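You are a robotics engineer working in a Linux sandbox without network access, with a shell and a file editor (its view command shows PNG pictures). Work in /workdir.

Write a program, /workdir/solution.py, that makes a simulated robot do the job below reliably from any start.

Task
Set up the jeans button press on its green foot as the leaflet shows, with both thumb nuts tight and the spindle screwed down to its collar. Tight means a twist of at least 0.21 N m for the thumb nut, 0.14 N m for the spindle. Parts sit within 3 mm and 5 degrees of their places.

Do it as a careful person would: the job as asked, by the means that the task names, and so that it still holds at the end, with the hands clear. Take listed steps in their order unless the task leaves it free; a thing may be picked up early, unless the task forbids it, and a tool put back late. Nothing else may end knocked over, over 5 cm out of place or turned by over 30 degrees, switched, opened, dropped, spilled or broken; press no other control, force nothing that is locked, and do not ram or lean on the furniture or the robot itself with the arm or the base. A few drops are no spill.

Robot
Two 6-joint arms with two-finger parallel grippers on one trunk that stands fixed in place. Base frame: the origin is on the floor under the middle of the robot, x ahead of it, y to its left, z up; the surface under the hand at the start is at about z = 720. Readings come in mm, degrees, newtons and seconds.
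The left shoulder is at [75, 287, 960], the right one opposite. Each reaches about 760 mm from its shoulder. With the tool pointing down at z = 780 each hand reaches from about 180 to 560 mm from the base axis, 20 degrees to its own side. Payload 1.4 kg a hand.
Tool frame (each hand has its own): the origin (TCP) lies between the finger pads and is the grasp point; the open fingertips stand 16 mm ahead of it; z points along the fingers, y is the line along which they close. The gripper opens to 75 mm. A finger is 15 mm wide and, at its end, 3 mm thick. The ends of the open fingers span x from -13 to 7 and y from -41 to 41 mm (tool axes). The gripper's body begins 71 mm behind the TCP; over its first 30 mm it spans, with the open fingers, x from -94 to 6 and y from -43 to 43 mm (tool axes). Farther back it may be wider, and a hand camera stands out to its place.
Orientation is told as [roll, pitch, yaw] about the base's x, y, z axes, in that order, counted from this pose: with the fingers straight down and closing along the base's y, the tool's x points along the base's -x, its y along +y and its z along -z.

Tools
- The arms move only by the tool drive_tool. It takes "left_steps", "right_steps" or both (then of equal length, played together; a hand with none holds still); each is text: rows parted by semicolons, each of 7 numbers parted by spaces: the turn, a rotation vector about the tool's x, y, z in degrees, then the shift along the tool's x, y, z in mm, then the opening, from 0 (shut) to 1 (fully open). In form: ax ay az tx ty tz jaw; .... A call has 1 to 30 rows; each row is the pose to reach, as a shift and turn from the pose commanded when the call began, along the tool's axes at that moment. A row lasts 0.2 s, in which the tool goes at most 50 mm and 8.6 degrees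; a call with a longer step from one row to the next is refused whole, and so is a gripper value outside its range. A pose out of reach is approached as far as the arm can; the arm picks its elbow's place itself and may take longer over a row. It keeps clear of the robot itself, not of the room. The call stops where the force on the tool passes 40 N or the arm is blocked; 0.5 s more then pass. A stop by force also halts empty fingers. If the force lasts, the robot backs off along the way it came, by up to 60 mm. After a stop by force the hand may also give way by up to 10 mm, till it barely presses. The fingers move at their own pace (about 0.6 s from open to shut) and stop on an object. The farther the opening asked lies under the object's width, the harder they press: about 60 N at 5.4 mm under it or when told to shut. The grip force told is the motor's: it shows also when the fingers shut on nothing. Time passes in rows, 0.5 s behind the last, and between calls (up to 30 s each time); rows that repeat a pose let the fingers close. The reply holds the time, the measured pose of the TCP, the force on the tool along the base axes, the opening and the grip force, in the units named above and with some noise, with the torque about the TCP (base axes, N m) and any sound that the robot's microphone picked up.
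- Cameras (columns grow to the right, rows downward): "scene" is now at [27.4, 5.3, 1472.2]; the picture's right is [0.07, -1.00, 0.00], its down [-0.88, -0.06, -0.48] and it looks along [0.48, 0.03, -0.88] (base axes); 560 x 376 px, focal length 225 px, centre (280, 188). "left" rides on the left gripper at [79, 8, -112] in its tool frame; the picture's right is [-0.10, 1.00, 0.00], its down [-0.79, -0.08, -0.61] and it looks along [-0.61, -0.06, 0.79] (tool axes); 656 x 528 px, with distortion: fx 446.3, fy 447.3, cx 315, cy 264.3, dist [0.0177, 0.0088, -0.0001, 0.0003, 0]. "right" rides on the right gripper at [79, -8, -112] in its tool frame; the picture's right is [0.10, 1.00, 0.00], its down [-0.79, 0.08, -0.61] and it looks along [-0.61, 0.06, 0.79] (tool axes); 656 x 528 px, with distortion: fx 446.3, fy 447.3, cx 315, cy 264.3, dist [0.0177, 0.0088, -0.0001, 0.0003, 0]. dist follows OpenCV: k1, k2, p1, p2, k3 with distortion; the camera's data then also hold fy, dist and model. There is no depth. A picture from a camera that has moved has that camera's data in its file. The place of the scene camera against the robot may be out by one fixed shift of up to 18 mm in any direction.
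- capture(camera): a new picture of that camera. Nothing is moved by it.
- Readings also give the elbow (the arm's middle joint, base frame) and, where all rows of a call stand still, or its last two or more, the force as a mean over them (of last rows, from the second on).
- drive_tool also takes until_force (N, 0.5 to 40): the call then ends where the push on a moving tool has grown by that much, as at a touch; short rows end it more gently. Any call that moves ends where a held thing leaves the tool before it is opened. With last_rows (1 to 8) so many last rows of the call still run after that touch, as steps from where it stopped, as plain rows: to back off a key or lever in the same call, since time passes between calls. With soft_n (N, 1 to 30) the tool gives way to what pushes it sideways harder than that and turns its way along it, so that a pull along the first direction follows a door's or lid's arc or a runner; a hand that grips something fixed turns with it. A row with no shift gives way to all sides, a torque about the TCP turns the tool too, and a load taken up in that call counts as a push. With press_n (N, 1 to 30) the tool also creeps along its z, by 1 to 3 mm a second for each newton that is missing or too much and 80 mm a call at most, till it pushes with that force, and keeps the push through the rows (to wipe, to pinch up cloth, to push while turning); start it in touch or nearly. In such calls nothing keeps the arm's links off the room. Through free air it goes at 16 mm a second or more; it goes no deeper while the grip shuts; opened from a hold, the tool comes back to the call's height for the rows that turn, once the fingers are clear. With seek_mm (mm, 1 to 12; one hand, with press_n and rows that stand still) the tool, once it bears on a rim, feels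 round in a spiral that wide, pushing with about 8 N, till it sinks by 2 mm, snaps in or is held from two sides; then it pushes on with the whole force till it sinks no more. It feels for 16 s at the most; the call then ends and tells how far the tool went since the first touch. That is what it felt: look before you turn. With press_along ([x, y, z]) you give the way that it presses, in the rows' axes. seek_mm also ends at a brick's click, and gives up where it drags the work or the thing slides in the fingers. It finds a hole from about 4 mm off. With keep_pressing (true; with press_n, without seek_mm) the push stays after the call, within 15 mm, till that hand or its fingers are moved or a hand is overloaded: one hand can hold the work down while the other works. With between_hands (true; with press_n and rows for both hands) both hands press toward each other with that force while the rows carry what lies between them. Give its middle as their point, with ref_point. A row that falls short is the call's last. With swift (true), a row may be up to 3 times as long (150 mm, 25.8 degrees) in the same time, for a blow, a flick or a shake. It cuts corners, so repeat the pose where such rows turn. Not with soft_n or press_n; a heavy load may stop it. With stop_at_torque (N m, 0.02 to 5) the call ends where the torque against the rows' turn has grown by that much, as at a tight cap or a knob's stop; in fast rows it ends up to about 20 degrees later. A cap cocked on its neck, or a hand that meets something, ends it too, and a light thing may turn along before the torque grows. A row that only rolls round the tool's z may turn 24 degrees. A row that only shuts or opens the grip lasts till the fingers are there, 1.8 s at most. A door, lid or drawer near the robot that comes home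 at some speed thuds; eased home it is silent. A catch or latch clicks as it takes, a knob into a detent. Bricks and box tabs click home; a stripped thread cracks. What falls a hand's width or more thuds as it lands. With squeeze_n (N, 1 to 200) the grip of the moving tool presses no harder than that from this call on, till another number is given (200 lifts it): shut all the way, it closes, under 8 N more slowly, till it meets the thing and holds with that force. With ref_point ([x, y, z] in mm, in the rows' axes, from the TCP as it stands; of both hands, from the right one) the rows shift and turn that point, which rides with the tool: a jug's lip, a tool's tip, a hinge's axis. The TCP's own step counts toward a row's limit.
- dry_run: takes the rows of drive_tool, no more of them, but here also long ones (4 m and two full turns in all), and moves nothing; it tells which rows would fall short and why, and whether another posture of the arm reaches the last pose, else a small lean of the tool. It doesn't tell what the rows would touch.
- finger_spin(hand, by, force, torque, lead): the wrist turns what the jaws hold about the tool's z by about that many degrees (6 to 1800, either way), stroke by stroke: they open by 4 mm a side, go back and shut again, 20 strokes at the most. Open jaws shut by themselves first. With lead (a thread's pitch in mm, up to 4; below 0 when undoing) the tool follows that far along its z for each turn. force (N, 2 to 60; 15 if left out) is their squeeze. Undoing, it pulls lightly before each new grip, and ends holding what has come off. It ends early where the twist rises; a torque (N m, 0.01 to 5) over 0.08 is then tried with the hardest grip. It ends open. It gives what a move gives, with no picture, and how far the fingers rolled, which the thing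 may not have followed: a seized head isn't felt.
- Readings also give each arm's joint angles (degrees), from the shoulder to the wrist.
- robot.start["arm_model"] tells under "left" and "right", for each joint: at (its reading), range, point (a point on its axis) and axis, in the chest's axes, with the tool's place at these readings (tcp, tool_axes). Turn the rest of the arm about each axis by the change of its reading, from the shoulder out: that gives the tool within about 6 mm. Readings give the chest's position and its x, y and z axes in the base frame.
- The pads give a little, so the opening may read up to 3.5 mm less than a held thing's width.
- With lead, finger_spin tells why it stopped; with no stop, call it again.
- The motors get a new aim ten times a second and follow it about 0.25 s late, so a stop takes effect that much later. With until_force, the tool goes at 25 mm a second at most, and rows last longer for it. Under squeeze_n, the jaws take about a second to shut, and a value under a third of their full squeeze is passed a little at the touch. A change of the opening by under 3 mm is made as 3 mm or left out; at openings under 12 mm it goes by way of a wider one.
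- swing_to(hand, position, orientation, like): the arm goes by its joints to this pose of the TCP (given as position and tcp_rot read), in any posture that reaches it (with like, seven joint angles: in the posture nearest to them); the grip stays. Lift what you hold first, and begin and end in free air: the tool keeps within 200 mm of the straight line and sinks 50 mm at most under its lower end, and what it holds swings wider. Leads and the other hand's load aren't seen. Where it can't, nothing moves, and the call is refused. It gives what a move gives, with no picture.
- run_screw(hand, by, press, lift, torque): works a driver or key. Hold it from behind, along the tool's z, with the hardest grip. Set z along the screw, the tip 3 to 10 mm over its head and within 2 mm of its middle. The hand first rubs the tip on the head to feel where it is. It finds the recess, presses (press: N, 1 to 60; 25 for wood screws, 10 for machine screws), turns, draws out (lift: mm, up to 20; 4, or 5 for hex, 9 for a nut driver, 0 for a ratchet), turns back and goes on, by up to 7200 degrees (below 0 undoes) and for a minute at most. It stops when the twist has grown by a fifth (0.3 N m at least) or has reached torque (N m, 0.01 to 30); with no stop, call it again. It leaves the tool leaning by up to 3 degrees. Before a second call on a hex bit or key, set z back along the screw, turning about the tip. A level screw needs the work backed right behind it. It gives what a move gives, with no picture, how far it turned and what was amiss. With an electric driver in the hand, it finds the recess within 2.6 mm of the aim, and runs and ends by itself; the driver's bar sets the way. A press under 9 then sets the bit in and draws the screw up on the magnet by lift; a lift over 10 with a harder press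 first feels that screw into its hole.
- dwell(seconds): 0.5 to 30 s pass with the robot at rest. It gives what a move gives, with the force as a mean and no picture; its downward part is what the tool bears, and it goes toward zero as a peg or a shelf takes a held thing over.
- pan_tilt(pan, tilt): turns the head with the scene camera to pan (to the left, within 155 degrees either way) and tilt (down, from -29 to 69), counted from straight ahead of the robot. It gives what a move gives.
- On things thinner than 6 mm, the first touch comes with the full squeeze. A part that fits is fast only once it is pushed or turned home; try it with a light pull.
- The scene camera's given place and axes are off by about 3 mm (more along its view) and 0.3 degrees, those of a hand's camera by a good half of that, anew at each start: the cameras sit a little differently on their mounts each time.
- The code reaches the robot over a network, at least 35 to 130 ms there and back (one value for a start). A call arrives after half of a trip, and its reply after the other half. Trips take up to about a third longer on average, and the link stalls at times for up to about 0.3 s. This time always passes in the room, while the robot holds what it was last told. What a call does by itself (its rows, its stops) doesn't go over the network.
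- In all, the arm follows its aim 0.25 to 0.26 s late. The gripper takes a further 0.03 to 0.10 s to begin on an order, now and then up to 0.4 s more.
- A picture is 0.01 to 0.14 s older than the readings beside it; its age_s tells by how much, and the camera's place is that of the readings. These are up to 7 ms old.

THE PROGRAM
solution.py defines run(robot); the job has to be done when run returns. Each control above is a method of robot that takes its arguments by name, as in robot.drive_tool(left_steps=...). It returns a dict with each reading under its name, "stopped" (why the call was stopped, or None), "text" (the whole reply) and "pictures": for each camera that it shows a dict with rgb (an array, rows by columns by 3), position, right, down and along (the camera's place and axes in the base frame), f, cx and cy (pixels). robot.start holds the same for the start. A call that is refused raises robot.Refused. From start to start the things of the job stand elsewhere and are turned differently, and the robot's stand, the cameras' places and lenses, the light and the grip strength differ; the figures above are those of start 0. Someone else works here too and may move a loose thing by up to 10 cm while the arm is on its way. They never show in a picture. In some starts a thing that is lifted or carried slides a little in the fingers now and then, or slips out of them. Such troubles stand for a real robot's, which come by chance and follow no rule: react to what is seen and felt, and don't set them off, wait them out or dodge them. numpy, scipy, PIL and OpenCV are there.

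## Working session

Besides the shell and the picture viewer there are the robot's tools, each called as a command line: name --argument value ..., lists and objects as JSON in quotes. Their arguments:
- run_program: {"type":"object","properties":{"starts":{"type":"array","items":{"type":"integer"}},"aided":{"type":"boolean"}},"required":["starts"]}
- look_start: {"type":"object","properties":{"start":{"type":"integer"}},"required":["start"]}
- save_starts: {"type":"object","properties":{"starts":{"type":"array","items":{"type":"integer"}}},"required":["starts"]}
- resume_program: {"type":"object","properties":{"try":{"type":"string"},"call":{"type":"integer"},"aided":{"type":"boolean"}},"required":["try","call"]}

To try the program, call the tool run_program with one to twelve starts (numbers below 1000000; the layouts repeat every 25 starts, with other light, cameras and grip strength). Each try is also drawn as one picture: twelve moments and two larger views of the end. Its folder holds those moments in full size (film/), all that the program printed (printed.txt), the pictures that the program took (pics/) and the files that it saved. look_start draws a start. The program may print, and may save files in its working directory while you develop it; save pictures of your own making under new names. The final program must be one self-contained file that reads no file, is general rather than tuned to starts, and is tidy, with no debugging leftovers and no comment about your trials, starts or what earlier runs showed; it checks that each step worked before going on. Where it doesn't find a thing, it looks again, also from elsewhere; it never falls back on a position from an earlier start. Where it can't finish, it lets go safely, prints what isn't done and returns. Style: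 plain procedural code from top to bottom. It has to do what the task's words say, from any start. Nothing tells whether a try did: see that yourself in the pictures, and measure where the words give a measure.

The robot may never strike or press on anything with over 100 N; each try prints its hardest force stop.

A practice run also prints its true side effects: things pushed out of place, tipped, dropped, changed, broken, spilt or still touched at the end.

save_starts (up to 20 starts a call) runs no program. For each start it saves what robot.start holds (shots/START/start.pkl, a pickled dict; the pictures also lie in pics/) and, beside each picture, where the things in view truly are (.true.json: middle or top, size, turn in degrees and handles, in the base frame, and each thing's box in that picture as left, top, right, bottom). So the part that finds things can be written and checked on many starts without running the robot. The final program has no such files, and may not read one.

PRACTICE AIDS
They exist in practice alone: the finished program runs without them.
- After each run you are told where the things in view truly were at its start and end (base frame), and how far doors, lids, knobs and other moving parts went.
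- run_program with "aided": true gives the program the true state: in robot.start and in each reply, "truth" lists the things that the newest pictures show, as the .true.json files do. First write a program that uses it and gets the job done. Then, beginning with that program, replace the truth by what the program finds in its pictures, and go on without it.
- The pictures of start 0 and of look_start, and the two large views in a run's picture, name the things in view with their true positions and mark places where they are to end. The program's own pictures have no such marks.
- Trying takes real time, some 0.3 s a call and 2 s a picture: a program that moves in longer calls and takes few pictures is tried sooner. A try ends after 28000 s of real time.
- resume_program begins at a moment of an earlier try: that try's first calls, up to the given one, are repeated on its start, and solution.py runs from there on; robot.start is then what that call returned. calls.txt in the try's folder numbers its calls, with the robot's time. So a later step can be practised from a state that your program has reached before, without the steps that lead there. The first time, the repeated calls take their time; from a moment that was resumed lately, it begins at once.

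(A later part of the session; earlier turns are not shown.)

View /workdir/runs/057_start314/film.png

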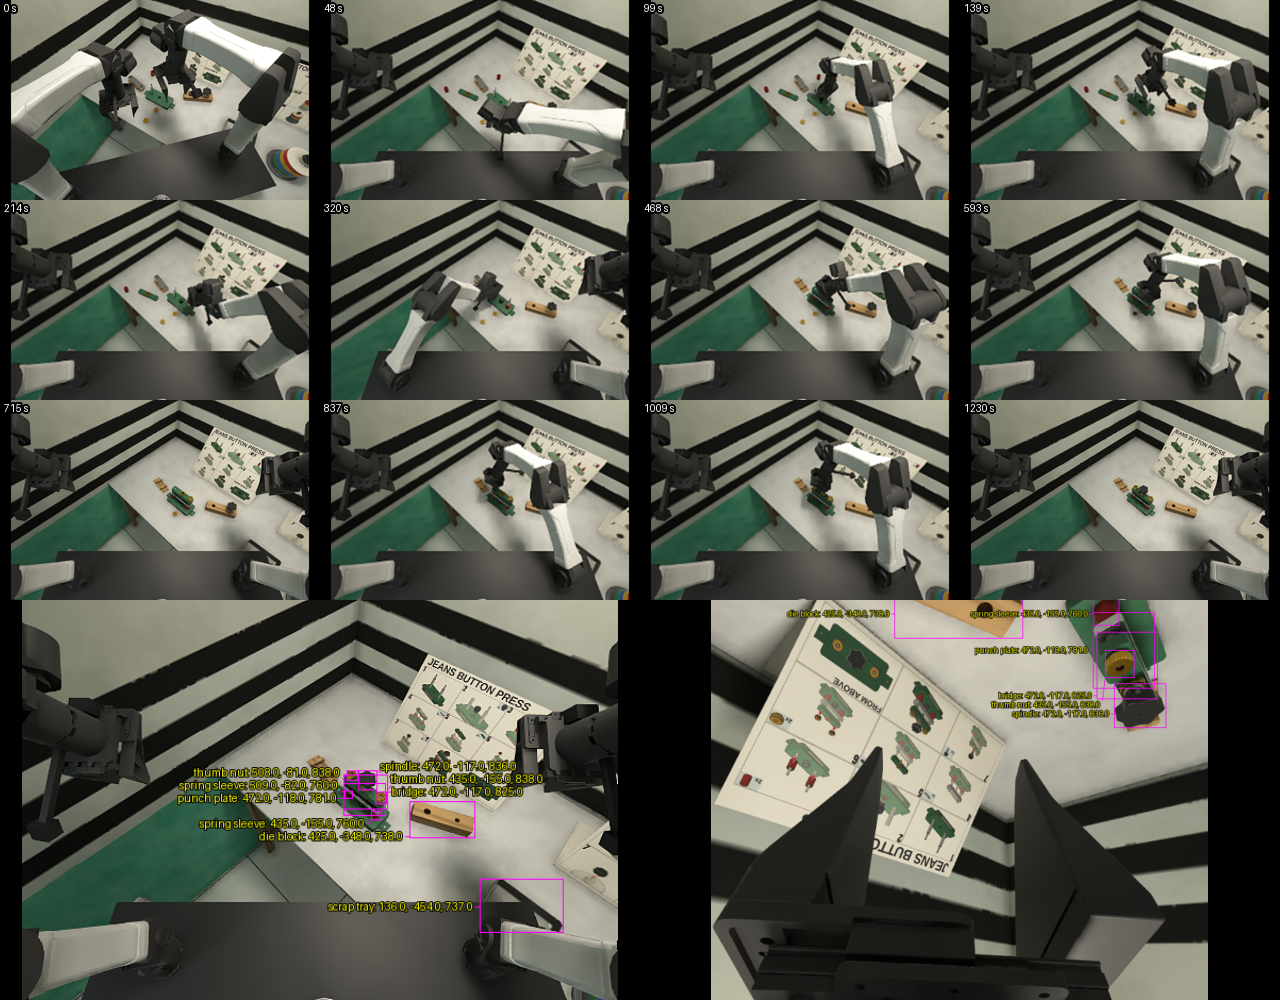

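```bash
cd /workdir && cat src/a_base.py src/b_models.py src/l_run.py src/j_put.py
```

```text
"""Sets up the jeans button press in the leaflet's order.

The head camera finds the parts. Each hand camera is calibrated on the fixed foot and then
measures the parts on the table, in the fingers and on the press by fitting their edges.
Lengths are in mm, angles in degrees, poses are 4 x 4 matrices.
"""
from functools import partial
from itertools import product

import cv2
import numpy as np
from scipy.optimize import least_squares
from scipy.spatial import KDTree
from scipy.spatial.transform import Rotation

TABLE = 720.0
SIDE = {'left': 1, 'right': -1}
STATE = {}


class Trouble(Exception):
    """A step has not worked."""


# ---------------------------------------------------------------- poses

def turn(vector):
    return Rotation.from_rotvec(vector, degrees=True).as_matrix()


def about(axis, angle):
    c, s = np.cos(np.radians(angle)), np.sin(np.radians(angle))
    i, j = (axis + 1) % 3, (axis + 2) % 3
    R = np.eye(3)
    R[i, i], R[i, j], R[j, i], R[j, j] = c, -s, s, c
    return R


def pose(R, p):
    T = np.eye(4)
    T[:3, :3], T[:3, 3] = R, p
    return T


def flat(x=0.0, y=0.0, z=0.0, yaw=0.0):
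    return pose(about(2, yaw), [x, y, z])


def inv(T):
    return pose(T[:3, :3].T, -T[:3, :3].T @ T[:3, 3])


def apply(T, points):
    return np.asarray(points, float) @ T[:3, :3].T + T[:3, 3]


def twist(x):
    return pose(turn(x[3:]), x[:3])


def untwist(T):
    return np.r_[T[:3, 3], Rotation.from_matrix(T[:3, :3]).as_rotvec(degrees=True)]


def yaw_of(T):
    return np.degrees(np.arctan2(-T[0, 1], T[1, 1]))


def lean_of(T):
    return np.degrees(np.arccos(np.clip(T[2, 2], -1, 1)))


def wrap(angle, period=360):
    return (angle + period / 2) % period - period / 2


def apart(A, B):
    return np.hypot(*(A[:2, 3] - B[:2, 3]))


# ---------------------------------------------------------------- the arms

DOWN = np.diag([-1.0, 1.0, -1.0])
WRIST_TO_TCP = np.array([44.0, 0.0, 166.3])
UPPER_ARM = 264.0
FOREARM = np.array([245.0, 0.0, 60.0])
WRIST_LINK = 74.0
JOINT_LOW = np.array([-140, -60, 24, -80, -80, -112])
JOINT_HIGH = np.array([140, 110, 168, 80, 80, 112])
HAND_BALLS = np.array([(-21, 0, -10, 53), (-41, 0, -73, 78), (89, 0, -122, 21)], float)   # middle and radius


def other(hand):
    return 'right' if hand == 'left' else 'left'


def arm_base(hand):
    return np.array([60.0, 300.0 * SIDE[hand], 960.0])


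def heading(hand, point):
    way = point[:2] - arm_base(hand)[:2]
    return np.degrees(np.arctan2(way[1], way[0]))


def aim(yaw, tilt):
    """The tool's axes with the fingers pointing down and leaning by tilt toward yaw."""
    return about(2, yaw) @ about(1, -tilt) @ DOWN


def chain(hand, q):
    """The tool's pose, and each joint's axis and a point on it."""
    R1 = about(2, q[0])
    shoulder = arm_base(hand) + R1 @ [20, 0, 0]
    elbow = shoulder + R1 @ about(1, q[1]) @ [0, 0, UPPER_ARM]
    knuckle = elbow + R1 @ about(1, q[1] + q[2] - 90) @ FOREARM
    R4 = R1 @ about(1, q[1] + q[2] + q[3] - 180)
    wrist = knuckle - R4[:, 2] * WRIST_LINK
    R5 = R4 @ about(0, q[4])
    R = R5 @ about(2, q[5]) @ DOWN
    axes = np.array([R1[:, 2], R1[:, 1], R1[:, 1], R1[:, 1], R4[:, 0], R5[:, 2]])
    points = np.array([arm_base(hand), shoulder, elbow, knuckle, wrist, wrist])
    return pose(R, wrist + R @ WRIST_TO_TCP), axes, points


def joints(hand, T):
    """The joint angles for a tool pose, elbow up. Out of reach, the elbow is straight."""
    wrist = T[:3, 3] - T[:3, :3] @ WRIST_TO_TCP - arm_base(hand)
    q0 = np.degrees(np.arctan2(wrist[1], wrist[0]))
    M = about(2, -q0) @ T[:3, :3] @ DOWN
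    pitch = np.arctan2(M[0, 2], M[2, 2])
    out = np.hypot(wrist[0], wrist[1]) + WRIST_LINK * np.sin(pitch) - 20
    up = wrist[2] + WRIST_LINK * np.cos(pitch)
    length = np.linalg.norm(FOREARM)
    bend = np.arccos(np.clip((out ** 2 + up ** 2 - UPPER_ARM ** 2 - length ** 2) / (2 * UPPER_ARM * length), -1, 1))
    q1 = np.arctan2(out, up) - np.arctan2(length * np.sin(bend), UPPER_ARM + length * np.cos(bend))
    q2 = bend + np.arctan2(FOREARM[2], FOREARM[0])
    roll = np.arcsin(np.clip(-M[1, 2], -1, 1))
    return np.r_[q0, np.degrees([q1, q2, pitch + np.pi - q1 - q2, roll, np.arctan2(M[1, 0], M[1, 1])])]


def off_body(hand, T):
    """How far the hand stays from the robot's platform, mast and shoulder at this true tool pose."""
    read = chain(hand, joints(hand, T) - STATE['errors'][OFFSETS[hand]])[0]
    x, y, z = apply(read, HAND_BALLS[:, :3]).T
    platform = np.linalg.norm(np.maximum([x - 155, np.abs(y) - 420, z - 856], 0), axis=0)
    shoulder = np.linalg.norm(np.maximum([np.hypot(x - 63, np.abs(y) - 300) - 47, z - 1018], 0), axis=0)
    return (np.min([platform, shoulder, np.hypot(x, y) - 70], axis=0) - HAND_BALLS[:, 3]).min()


def room(hand, T):
    """What the arm has to spare at a true tool pose: degrees in its tightest joint, mm of reach or to the body."""
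    q = joints(hand, T) - STATE['errors'][OFFSETS[hand]]
    if joints(hand, T)[2] < 15:
        return -20.0
    reach = 129 * (np.cos(np.radians(JOINT_LOW[2] - 14)) - np.cos(np.radians(q[2] - 14)))
    return min((q - JOINT_LOW).min(), (JOINT_HIGH - q).min(), reach, off_body(hand, T) - 6)


# ---------------------------------------------------------------- shapes of the parts

def prism(x, half_x, half_y, radius, z0, z1, colour, kind='solid', lobes=0.0):
    """An upright prism with rounded corners. Its kind is 'solid', 'hole', 'cover' (edges unused)
    or 'under' (in the shadow, with edges unused, while the part is upright)."""
    core = np.array([half_x - radius, half_y - radius], float)
    count = int(np.clip(round(radius * 1.1), 2, 18))
    bow = (np.arange(count) + 0.5) / count * np.pi / 2
    bow = np.c_[np.cos(bow), np.sin(bow)]
    rim, out = [], []
    for quarter in range(4):
        a, b = core if quarter % 2 == 0 else core[::-1]
        n = int(round(b / 1.6))
        side = np.c_[np.full(n, a + radius), ((np.arange(n) + 0.5) / max(n, 1) * 2 - 1) * b]
        R = about(2, 90 * quarter)[:2, :2]
        rim.append(np.r_[side, [a, b] + radius * bow] @ R.T)
        out.append(np.r_[np.tile([1.0, 0.0], (n, 1)), bow] @ R.T)
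    rim, out = np.vstack(rim), np.vstack(out)
    if lobes:
        rim = rim - out * lobes * (1 - np.cos(6 * np.arctan2(rim[:, 1:], rim[:, :1]))) / 2
        out = (np.roll(rim, -1, 0) - np.roll(rim, 1, 0))[:, ::-1] * [1, -1]
        out /= np.linalg.norm(out, axis=1, keepdims=True)
    return dict(at=np.array([x, 0.0]), core=core, radius=radius, z=(z0, z1), colour=colour, kind=kind,
                rim=rim + [x, 0], out=out, lobes=lobes)


def rod(x, radius, z0, z1, colour, kind='solid', lobes=0.0):
    return prism(x, radius, radius, radius, z0, z1, colour, kind, lobes)


def moved(model, x, z, yaw=0):
    """The model shifted, with its lobes turned by yaw."""
    R = about(2, yaw)[:2, :2]
    model = [dict(p, rim=p['rim'] @ R.T, out=p['out'] @ R.T) if p['lobes'] else p for p in model]
    return [dict(p, at=p['at'] + [x, 0], rim=p['rim'] + [x, 0], z=(p['z'][0] + z, p['z'][1] + z)) for p in model]


POST_X, FOOT_TOP, POST_TOP, STUD_TOP = 52.0, 22.0, 92.0, 120.0
DIE_X, SPINDLE_X, BLOCK_TOP, COLLAR_Z, REST_TOP = -45.0, 40.0, 36.0, 49.0, 22.0
MODELS = {
    'foot': [prism(0, 79.8, 39.85, 8.1, 0.6, 21.7, 'green'), prism(0, 103.6, 15.6, 2, 0.6, 6.3, 'green'),
             rod(0, 9.4, 0, 21.7, 'black', 'hole')]
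            + [rod(s * POST_X, 6.95, 21.7, 91.2, 'steel') for s in (-1, 1)]
            + [rod(s * POST_X, 3.9, 91.2, 119.6, 'steel') for s in (-1, 1)],
    'die': [rod(0, 13.8, 0.3, 13.4, 'black'), rod(0, 7.9, -13, 0, 'black')],
    'sleeve': [rod(0, 12.8, 0.3, 35.8, 'red'), rod(0, 7.5, 0, 35.8, 'black', 'hole')],
    'plate': [prism(0, 67.85, 15.85, 5.9, 0.3, 13.8, 'steel'), rod(0, 9, -12, 0, 'black', 'under')]
             + [rod(s * POST_X, 8.5, 0, 14, 'steel', 'hole') for s in (-1, 1)],
    'bridge': [prism(0, 67.9, 15.9, 6.3, 0.3, 18, 'green'), rod(0, 13.8, 18, 25.6, 'brass'),
               rod(0, 6.3, 0, 25.6, 'black', 'hole')]
              + [rod(s * POST_X, 4.6, 0, 18, 'black', 'hole') for s in (-1, 1)],
    'nut': [rod(0, 13.55, 5.5, 15.6, 'brass'), rod(0, 10, 0, 5.5, 'brass', 'under'),
            rod(0, 4.15, 0, 15.9, 'black', 'hole')],
    'spindle': [rod(0, 5.9, -45, 0, 'steel'), rod(0, 10.85, 0, 5, 'steel'), rod(0, 6.9, 5, 22.5, 'steel'),
                rod(0, 24.35, 22.5, 37.6, 'black', lobes=4.1)],
    'block': [prism(0, 84.8, 24.8, 3.9, 0.5, 35.7, 'wood')],
    'rest': [prism(0, 59.8, 24.8, 1, 0.3, 5.2, 'wood')]
            + [prism(s * 30, 5.8, 22.6, 1, 5.2, 21.8, 'wood') for s in (-1, 1)],
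}
MODELS['spindle'] = moved(MODELS['spindle'], 0, 0, 30)
POST = moved(MODELS['foot'][4::2], -POST_X, 0)
# The parts that wait in a holder, and their places in it.
HOLDERS = {'die': ('block', flat(DIE_X, 0, BLOCK_TOP)), 'spindle': ('block', flat(SPINDLE_X, 0, COLLAR_Z)),
           'plate': ('rest', flat(z=REST_TOP))}

# Top and side colours, in a picture where the table is 170.
PAINT = {'green': ((58, 104, 76), (40, 76, 54)), 'red': ((140, 42, 42), (112, 26, 26)),
         'brass': ((185, 138, 50), (135, 98, 36)), 'wood': ((165, 122, 78), (122, 86, 52)),
         'steel': ((108, 108, 110), (100, 100, 100)), 'black': ((56, 56, 58), (36, 36, 38))}


def rim_at(p, z):
    return np.c_[p['rim'], np.full(len(p['rim']), z)]


def beside(points, p):
    """How far points lie to the side of a prism."""
    return np.hypot(*np.maximum(np.abs(points[:, :2] - p['at']) - p['core'], 0).T) - p['radius']


def upper(name):
    """A part's model without the pin or shank that sticks in a hole."""
    return [p for p in MODELS[name] if p['z'][1] > 0 or p['kind'] == 'under']


def holder(name):
    """What a part is looked for as, and its place in that."""
    return HOLDERS[name] if name in HOLDERS and name not in STATE['taken'] else (name, flat())


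def model_of(name, but=None):
    """A thing's model, with the parts that it still holds."""
    held = [(part, holder(part)[1]) for part in HOLDERS if part not in (name, but) and holder(part)[0] == name]
    return MODELS[name] + [p for part, inside in held for p in moved(upper(part), inside[0, 3], inside[2, 3])]


def lowest(name, place):
    return min(apply(place, rim_at(p, z))[:, 2].min() for p in MODELS[name] for z in p['z'])


def middle_of(name, place):
    widest = max(MODELS[name], key=lambda p: p['radius'] + p['core'][0])
    return apply(place, [0, 0, np.mean(widest['z'])])


def resting_on(name, R, point):
    """The pose of a part with these axes that rests on the point's level, with its middle over the point."""
    T = pose(R, 0)
    return flat(*(point - middle_of(name, T))[:2], point[2] - lowest(name, T)) @ T


# ---------------------------------------------------------------- the job

STEPS = [('die', flat(z=FOOT_TOP)), ('sleeve', flat(-POST_X, 0, FOOT_TOP)), ('sleeve', flat(POST_X, 0, FOOT_TOP)),
         ('plate', flat(z=FOOT_TOP + 36)), ('bridge', flat(z=POST_TOP)), ('nut', flat(-POST_X, 0, POST_TOP + 18)),
         ('nut', flat(POST_X, 0, POST_TOP + 18)), ('spindle', flat(z=POST_TOP + 26))]
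PATIENCE = 1200.0   # seconds for one part


def start_state(robot):
    STATE.clear()
    STATE.update({'robot': robot, 'reply': robot.start, 'errors': np.zeros(28), 'foot views': [], 'head shift': flat(),
                  'head': None, 'adrift': set(SIDE), 'clouds': {}, 'fitted': [], 'loose': [], 'taken': set(),
                  'distance': {'tall': np.full(MAP_SIZE, 500.0)}, 'plan': None, 'dropped': None})
    STATE['command'] = {hand: read_pose(hand) for hand in SIDE}
    STATE['mount'] = {hand: inv(read_pose(hand)) @ camera_pose(robot.start['pictures'][hand]) for hand in SIDE}
    STATE['gap'] = {hand: FULL_GAP for hand in SIDE}
    STATE['load'] = {hand: 0.0 for hand in SIDE}
    STATE['bias'] = {hand: np.zeros(6) for hand in SIDE}
    STATE['strain'] = {hand: np.zeros(6) for hand in SIDE}


def carrying():
    plan = STATE['plan']
    return bool(plan and holds(plan) and STATE['load'][plan['hand']])


def free_hand():
    """Puts what the hand carries on the table. Fingers that carry nothing open and rise."""
    plan = STATE['plan']
    if carrying():
        name, T = plan['name'], tool(plan['hand'])
        now = lean_of(T @ plan['held'])
        for lean in [0] * int(now < 45 and name != 'spindle') + [PARTS[name]['leans'][1]] * (not is_long(name)) + [now]:
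            plan['down'] = plan_down(plan, T, lean, [])
            if plan['down'] is not None:
                return set_down(plan)
        raise Trouble('there is no room to put it down')
    if plan:
        STATE.update(lost=True, dropped=plan['name'], last=[np.r_[tool(plan['hand'])[:2, 3], TABLE]])
        let_go(plan, 8)


def rise_on_press(name, seat):
    """How high the part stands over its seat, or None if it isn't there. One that sits badly is noted as astray."""
    plan = dict(name=name, seat=seat, foot=foot_place())
    view = look_at(apply(foot_place() @ seat, [0, 0, 15]), max(clear_height(), TABLE + seat[2, 3] + 100))
    rises = np.r_[np.arange(0, PARTS[name]['rims'][-1] - 4, 8), PARTS[name]['rims']]
    seen = seen_on_seat(view, plan, rises) if view else None
    if seen is None:
        return None
    if in_line(name, seen) and is_down(name, seen):
        return seen[2, 3]
    STATE['astray'] = foot_place() @ seat @ seen
    return None


def fit_part(name, seat):
    """Tries until the part is on its seat. After a trouble it looks anew where the part is.

    Once one of two like parts has been dropped, either of them may lie any way up."""
    STATE.update(astray=None, lost=STATE['dropped'] == name, last=[], nearer=0.0, tried=dict(take=[], turn=[]))
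    near_press, failures, began = False, 0, STATE['reply']['time_s']
    for attempt in range(12):
        if STATE['reply']['time_s'] > began + PATIENCE:
            break
        try:
            if STATE['plan'] and not (carrying() and 'seat' in STATE['plan'] and failures % 2):
                free_hand()
            STATE['lost'] |= attempt > 1
            rise = rise_on_press(name, seat) if near_press and not STATE['plan'] else None
            if rise is None:
                plan = STATE['plan'] or take(name, seat)
                near_press, failures = True, failures + 1
                (start_nut if name == 'nut' else put_on)(plan)
            if 'pitch' in PARTS[name]:
                screw_down(name, seat, THREAD - 1 if rise is None else rise)
            say('FITTED', name, attempt)  #D
            return
        except (Trouble, STATE['robot'].Refused) as trouble:
            print('The %s: %s.' % (name, trouble))
            say('TROUBLE', name, trouble, truth(name))  #D
    raise Trouble('the %s does not get to its place' % name)


def withdraw():
    """Frees the hands and takes them away from the work."""
    for step in [free_hand] * 2 + [partial(park, hand) for hand in SIDE] * 2:
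        try:
            step()
        except (Trouble, STATE['robot'].Refused) as trouble:
            print('While withdrawing: %s.' % trouble)


def run(robot):
    start_state(robot)
    try:
        find_foot()
        for name, seat in STEPS:
            fit_part(name, seat)
            STATE['fitted'].append((name, seat))
        print('The press is set up.')
    except (Trouble, robot.Refused) as trouble:
        print('Stopped, as %s. Not done: %s.' % (trouble, ', '.join(name for name, _ in STEPS[len(STATE['fitted']):])))
    withdraw()
    head_view(0, 58)  #D


# ---------------------------------------------------------------- putting a part on the press

# Sliding a leaning part over its rim until it drops in. Each stage: the lean, the shift along the slide,
# the height over the rim, the push along the slide, the push down, and the wiggle about the vertical.
SLIDE = np.array([(10, -3.5, 4, 0, 0, 0), (10, -3.5, -0.5, 0, 3, 0), (10, 1.5, -3, 2.5, 3, 0), (7, 1.5, -4, 2.5, 3, 2),
                  (0, 0.5, -7, 1.2, 3, 0)])


def on_press(name, seat):
    """A fitted part's prisms. But for the bridge, the parts sit loosely, so they only hide the foot."""
    model = moved(MODELS[name], seat[0, 3], seat[2, 3])
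    if name == 'bridge':
        return model[:3]
    return [dict(p, kind='cover') for p in model if p['kind'] != 'hole']


def see_press(view, plan, place, sigma):
    """Measures where the foot shows in this view, past the part at place."""
    name, foot = plan['name'], plan['foot']
    model = MODELS['foot'] + [p for fitted, seat in STATE['fitted'] for p in on_press(fitted, seat)]
    shadow = grown(silhouette(view, MODELS[name], place), 4)
    top = (inv(foot) @ place)[2, 3] + MODELS[name][0]['z'][1]
    if name in ('plate', 'sleeve') and top < STUD_TOP - 4:
        for side in (-1, 1):
            shadow &= ~grown(silhouette(view, [rod(side * POST_X, 4, top + 3, STUD_TOP, 'steel')], foot), 5)
    hidden, turning = view['hidden'] | shadow, [0.12, 0.12, 0.15]
    found = fit(view, model, foot, [sigma] * 3 + turning, reach=8, hidden=hidden)
    if found['share'] <= 0.55:
        start = search_edges(view, edge_field(dict(view, hidden=hidden)), model, foot, 44, level=False)[1]
        found = fit(view, model, foot, [4] * 3 + turning, start, hidden=hidden)
        say('  press wide', untwist(inv(foot) @ start))  #D
    say('  press', round(found['share'], 2), found['good'], untwist(inv(foot) @ found['place']))  #D
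    if found['share'] > 0.55:
        plan['foot'] = found['place']


def holding_at(plan, yaw=None):
    """The tool's pose with which the held part is on its seat."""
    seat, held = plan['foot'] @ plan['seat'], plan['held']
    turn_by = (plan['seat_yaw'] if yaw is None else yaw) - yaw_of(seat @ inv(held))
    if is_long(plan['name']):
        turn_by = 180 * round(turn_by / 180)
    return seat @ flat(yaw=turn_by) @ inv(held)


def rise_of(plan):
    """How high the held part is over its seat."""
    return (inv(plan['foot'] @ plan['seat']) @ tool(plan['hand']) @ plan['held'])[2, 3]


def measure(plan, sigma):
    view = look(plan['hand'])
    in_hand(view, plan, 1)
    see_press(view, plan, view['tool'] @ plan['held'], sigma)


def carry(plan, goal):
    """Takes the held part over everything to a pose of the tool."""
    travel(plan['hand'], goal, higher=PARTS[plan['name']]['below'] + plan['how']['tip'])


def bring(plan, rise):
    """Carries the part to a place over its seat from which the hand's camera sees the posts."""
    plan['foot'] = foot_place()
    over = flat(z=rise + 14) @ holding_at(plan)
    aside = over[:2, 1] * 34 * is_long(plan['name'])
    poses = [flat(*(side * aside)) @ over for side in (1, -1)]
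    carry(plan, raised(plan['hand'], max(poses, key=lambda T: room(plan['hand'], T)), 0))
    measure(plan, 2)


def mouth_of(plan):
    """The point of the held part that first meets the press, in the tool's frame."""
    return apply(plan['held'], [0, 0, -PARTS[plan['name']]['pin']])


def line_up(plan, rise, looks=2):
    """Holds the part at rise over its seat, in line with it."""
    hand = plan['hand']
    for _ in range(looks):
        come_down(hand, flat(z=rise) @ holding_at(plan), mouth_of(plan))
        measure(plan, 0.7)
        off = miss(hand, flat(z=rise) @ holding_at(plan), mouth_of(plan))
        say('   lined', pose_error(tool(hand), flat(z=rise) @ holding_at(plan), mouth_of(plan)))  #D
        if off < 1.3:
            return
    if off > 6:
        raise Trouble('it does not come in line with its place')


def steer(plan, path, force=(0, 0, 0)):
    stopped = follow(plan['hand'], path, force=force)
    if stopped or not holds(plan):
        raise Trouble(stopped or 'it has slipped out of the fingers')


def sink(plan, rise):
    """Goes down toward rise over the seat, in short steps, until it is blocked."""
    start = rise_of(plan)
    levels = np.linspace(start, rise, int(np.ceil(max(start - rise, 1) / 5.5)) + 1)
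    for high, low in zip(levels, levels[1:]):
        steer(plan, [flat(z=z) @ holding_at(plan) for z in np.linspace(high, low, 4)[1:]])
        if rise_of(plan) > low + 4:
            break
    rep(plan, '  sunk to %d' % rise)  #D


def leaning(plan, way, lean, along, rise, yaw=0.0):
    """The tool's pose with which the part leans toward way about its mouth, which lies along way from its seat."""
    T = holding_at(plan)
    mouth = apply(T, mouth_of(plan))
    R = turn(lean * np.cross([0, 0, 1], way)) @ about(2, yaw)
    return pose(R, mouth + along * way + [0, 0, rise]) @ flat(*-mouth) @ T


def resting(name):
    """How high the part comes to rest over its seat before it is turned."""
    return THREAD if 'pitch' in PARTS[name] else 0.0


def slide_ways(plan, rim):
    """The ways in which the part may lean to slide. Best are roomy ones along the view, where pictures tell least."""
    rated, long = [], is_long(plan['name'])
    across = yaw_of(plan['foot']) + 90 if long else yaw_of(holding_at(plan))
    for yaw in range(0, 360, 180 if long else 45):
        way = apply(flat(yaw=across + yaw), [1, 0, 0])
        T = leaning(plan, way, SLIDE[0, 0], 0, rim - 4)
        rating = ease(plan['hand'], T, 18, plan['how']['width'], press_things())
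        rated.append((rating * (0.3 + np.cos(np.radians(yaw)) ** 2), way))
    say('  ways', np.array([r for r, _ in rated]) * 10)  #D
    best = max(rating for rating, _ in rated)
    return [way for rating, way in sorted(rated, key=lambda r: -r[0]) if rating > 0.4 * best]


def slide_in(plan, rim, way):
    """Slides the leaning part over the rim, so that the pin's low edge dips into the hole and is led in."""
    forward, rest = 1 if PARTS[plan['name']]['pin'] else -1, resting(plan['name'])
    lean, along, rise = SLIDE[0, :3]
    come_down(plan['hand'], leaning(plan, way, lean, forward * along, rim + rise), mouth_of(plan), 1.2)
    for stage, (start, end) in enumerate(zip(SLIDE, SLIDE[1:])):
        if stage == 3 and rise_of(plan) > max(rim - 3, rest + 3):
            steer(plan, [leaning(plan, way, start[0], 0, rim + z) for z in (0, 4, 8)])
            return False
        path, forces = [], []
        for share in np.arange(1, 9) / 8:
            lean, along, rise, ahead, down, wiggle = start + (end - start) * share
            yaw = wiggle * np.sin(2 * np.pi * share)
            path.append(leaning(plan, way, lean, forward * along, max(rim + rise, rest - 1), yaw))
            forces.append(forward * ahead * way - [0, 0, down])
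        steer(plan, path, forces)
        rep(plan, '   slide')  #D
    return True


def pass_rim(plan, rim):
    """Gets the part's mouth past a rim: straight down if it will go, else by sliding it there."""
    line_up(plan, rim + 4)
    sink(plan, rim - 7)
    if rise_of(plan) < max(rim - 4.5, resting(plan['name']) + 2):
        return
    for way in (slide_ways(plan, rim) * 6)[:6]:
        line_up(plan, rim + 5, 1)
        if slide_in(plan, rim, way):
            return
    raise Trouble('it does not go into its place')


def work_down(plan):
    """Takes the part down to where it rests, and rocks it where it binds."""
    rise = resting(plan['name'])
    ways = [apply(flat(yaw=yaw), [1, 0, 0]) for yaw in range(0, 360, 45)]
    for rock in (0, 1.2, 1.2, 1.8, 1.8, 2.4, 2.4):
        sink(plan, rise - 1)
        level = rise_of(plan) - 2
        circle = [leaning(plan, way, rock, 0, level) for way in ways]
        steer(plan, circle + [leaning(plan, ways[0], 0, 0, level)], [0, 0, -4])
        measure(plan, 0.5)
        rep(plan, '  pushed')  #D
        if rise_of(plan) < 1.4 * rise + 2.2:
            return
    raise Trouble('it sticks short of its place')


def let_go(plan, spare_gap):
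    """Takes the push off the part, opens the fingers and lifts them clear of it."""
    hand = plan['hand']
    STATE['load'][hand] = 0.0
    follow(hand, [tool(hand)])
    set_fingers(hand, plan['how']['width'] + spare_gap)
    STATE['plan'] = None
    move(hand, raised(hand, tool(hand), tool(hand)[2, 3] + 25), step=10)


def set_down(plan):
    """Puts the held part on the table. It will be looked for there."""
    name, hand, down = plan['name'], plan['hand'], plan['down']
    carry(plan, flat(z=30) @ down)
    in_hand(look(hand), plan, 2)
    down = flat(z=TABLE - lowest(name, down @ plan['held'])) @ down
    come_down(hand, flat(z=7) @ down, tolerance=3, tries=2)
    follow(hand, line(tool(hand), flat(z=-3) @ down, 2), force=[0, 0, -2])
    STATE['lost'], STATE['last'] = True, [middle_of(name, tool(hand) @ plan['held'])]
    say('  set down, lowest', lowest(name, tool(hand) @ plan['held']), 'lean', lean_of(tool(hand) @ plan['held']))  #D
    let_go(plan, SPARE_GAP)


def seen_on_seat(view, plan, rises):
    """Looks for the part at about these heights over its seat. Returns its pose against the seat, or None."""
    name = plan['name']
    see_press(view, plan, flat(z=rises[0]) @ plan['foot'] @ plan['seat'], 1)
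    seat, period = plan['foot'] @ plan['seat'], PARTS[name]['period']
    sigma = [1.5, 1.5, 4, 2, 2, {0: 0.01, 60: 8, 180: 1.5}[period]]
    fits = [fit(view, upper(name), seat @ flat(z=rise, yaw=yaw), sigma, hidden=post_mask(view, seat))
            for rise in rises for yaw in (range(0, 60, 12) if period == 60 else [0])]
    found = max(fits, key=lambda f: f['share'] * (f['good'] > 15))
    say('  seen', name, round(found['share'], 2), found['good'], untwist(inv(seat) @ found['place']), 'TRUE', [t for t in truth(name) if np.hypot(*(t[0][:2] - seat[:2, 3])) < 30])  #D
    return inv(seat) @ found['place'] if found['share'] > 0.42 and found['good'] > 15 else None


def leeway(name):
    """How far a seated part may seem off its seat, in mm and degrees. A sleeve on its post can only be down."""
    return (7, 10) if name == 'sleeve' else (3.5, 5)


def in_line(name, seen):
    return apart(seen, flat()) < leeway(name)[0] and lean_of(seen) < leeway(name)[1]


def is_down(name, seen):
    return seen[2, 3] < 1.4 * resting(name) + leeway(name)[0]


def seen_in_line(plan, rise):
    """The part's pose against its seat, where it has to stand in line with it."""
    for _ in range(2):
        seen = seen_on_seat(look(plan['hand']), plan, [rise])
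        if seen is not None and in_line(plan['name'], seen):
            return seen
    raise Trouble('it is not to be seen in its place')


def put_on(plan):
    """Lowers the held part into its hole or over its posts, and lets go."""
    rims, rest = PARTS[plan['name']]['rims'], resting(plan['name'])
    bring(plan, rims[0] + 4)
    for rim in rims:
        pass_rim(plan, rim)
    work_down(plan)
    let_go(plan, plan['how']['release'])
    if not is_down(plan['name'], seen_in_line(plan, rest)):
        raise Trouble('it stands short of its place')
```

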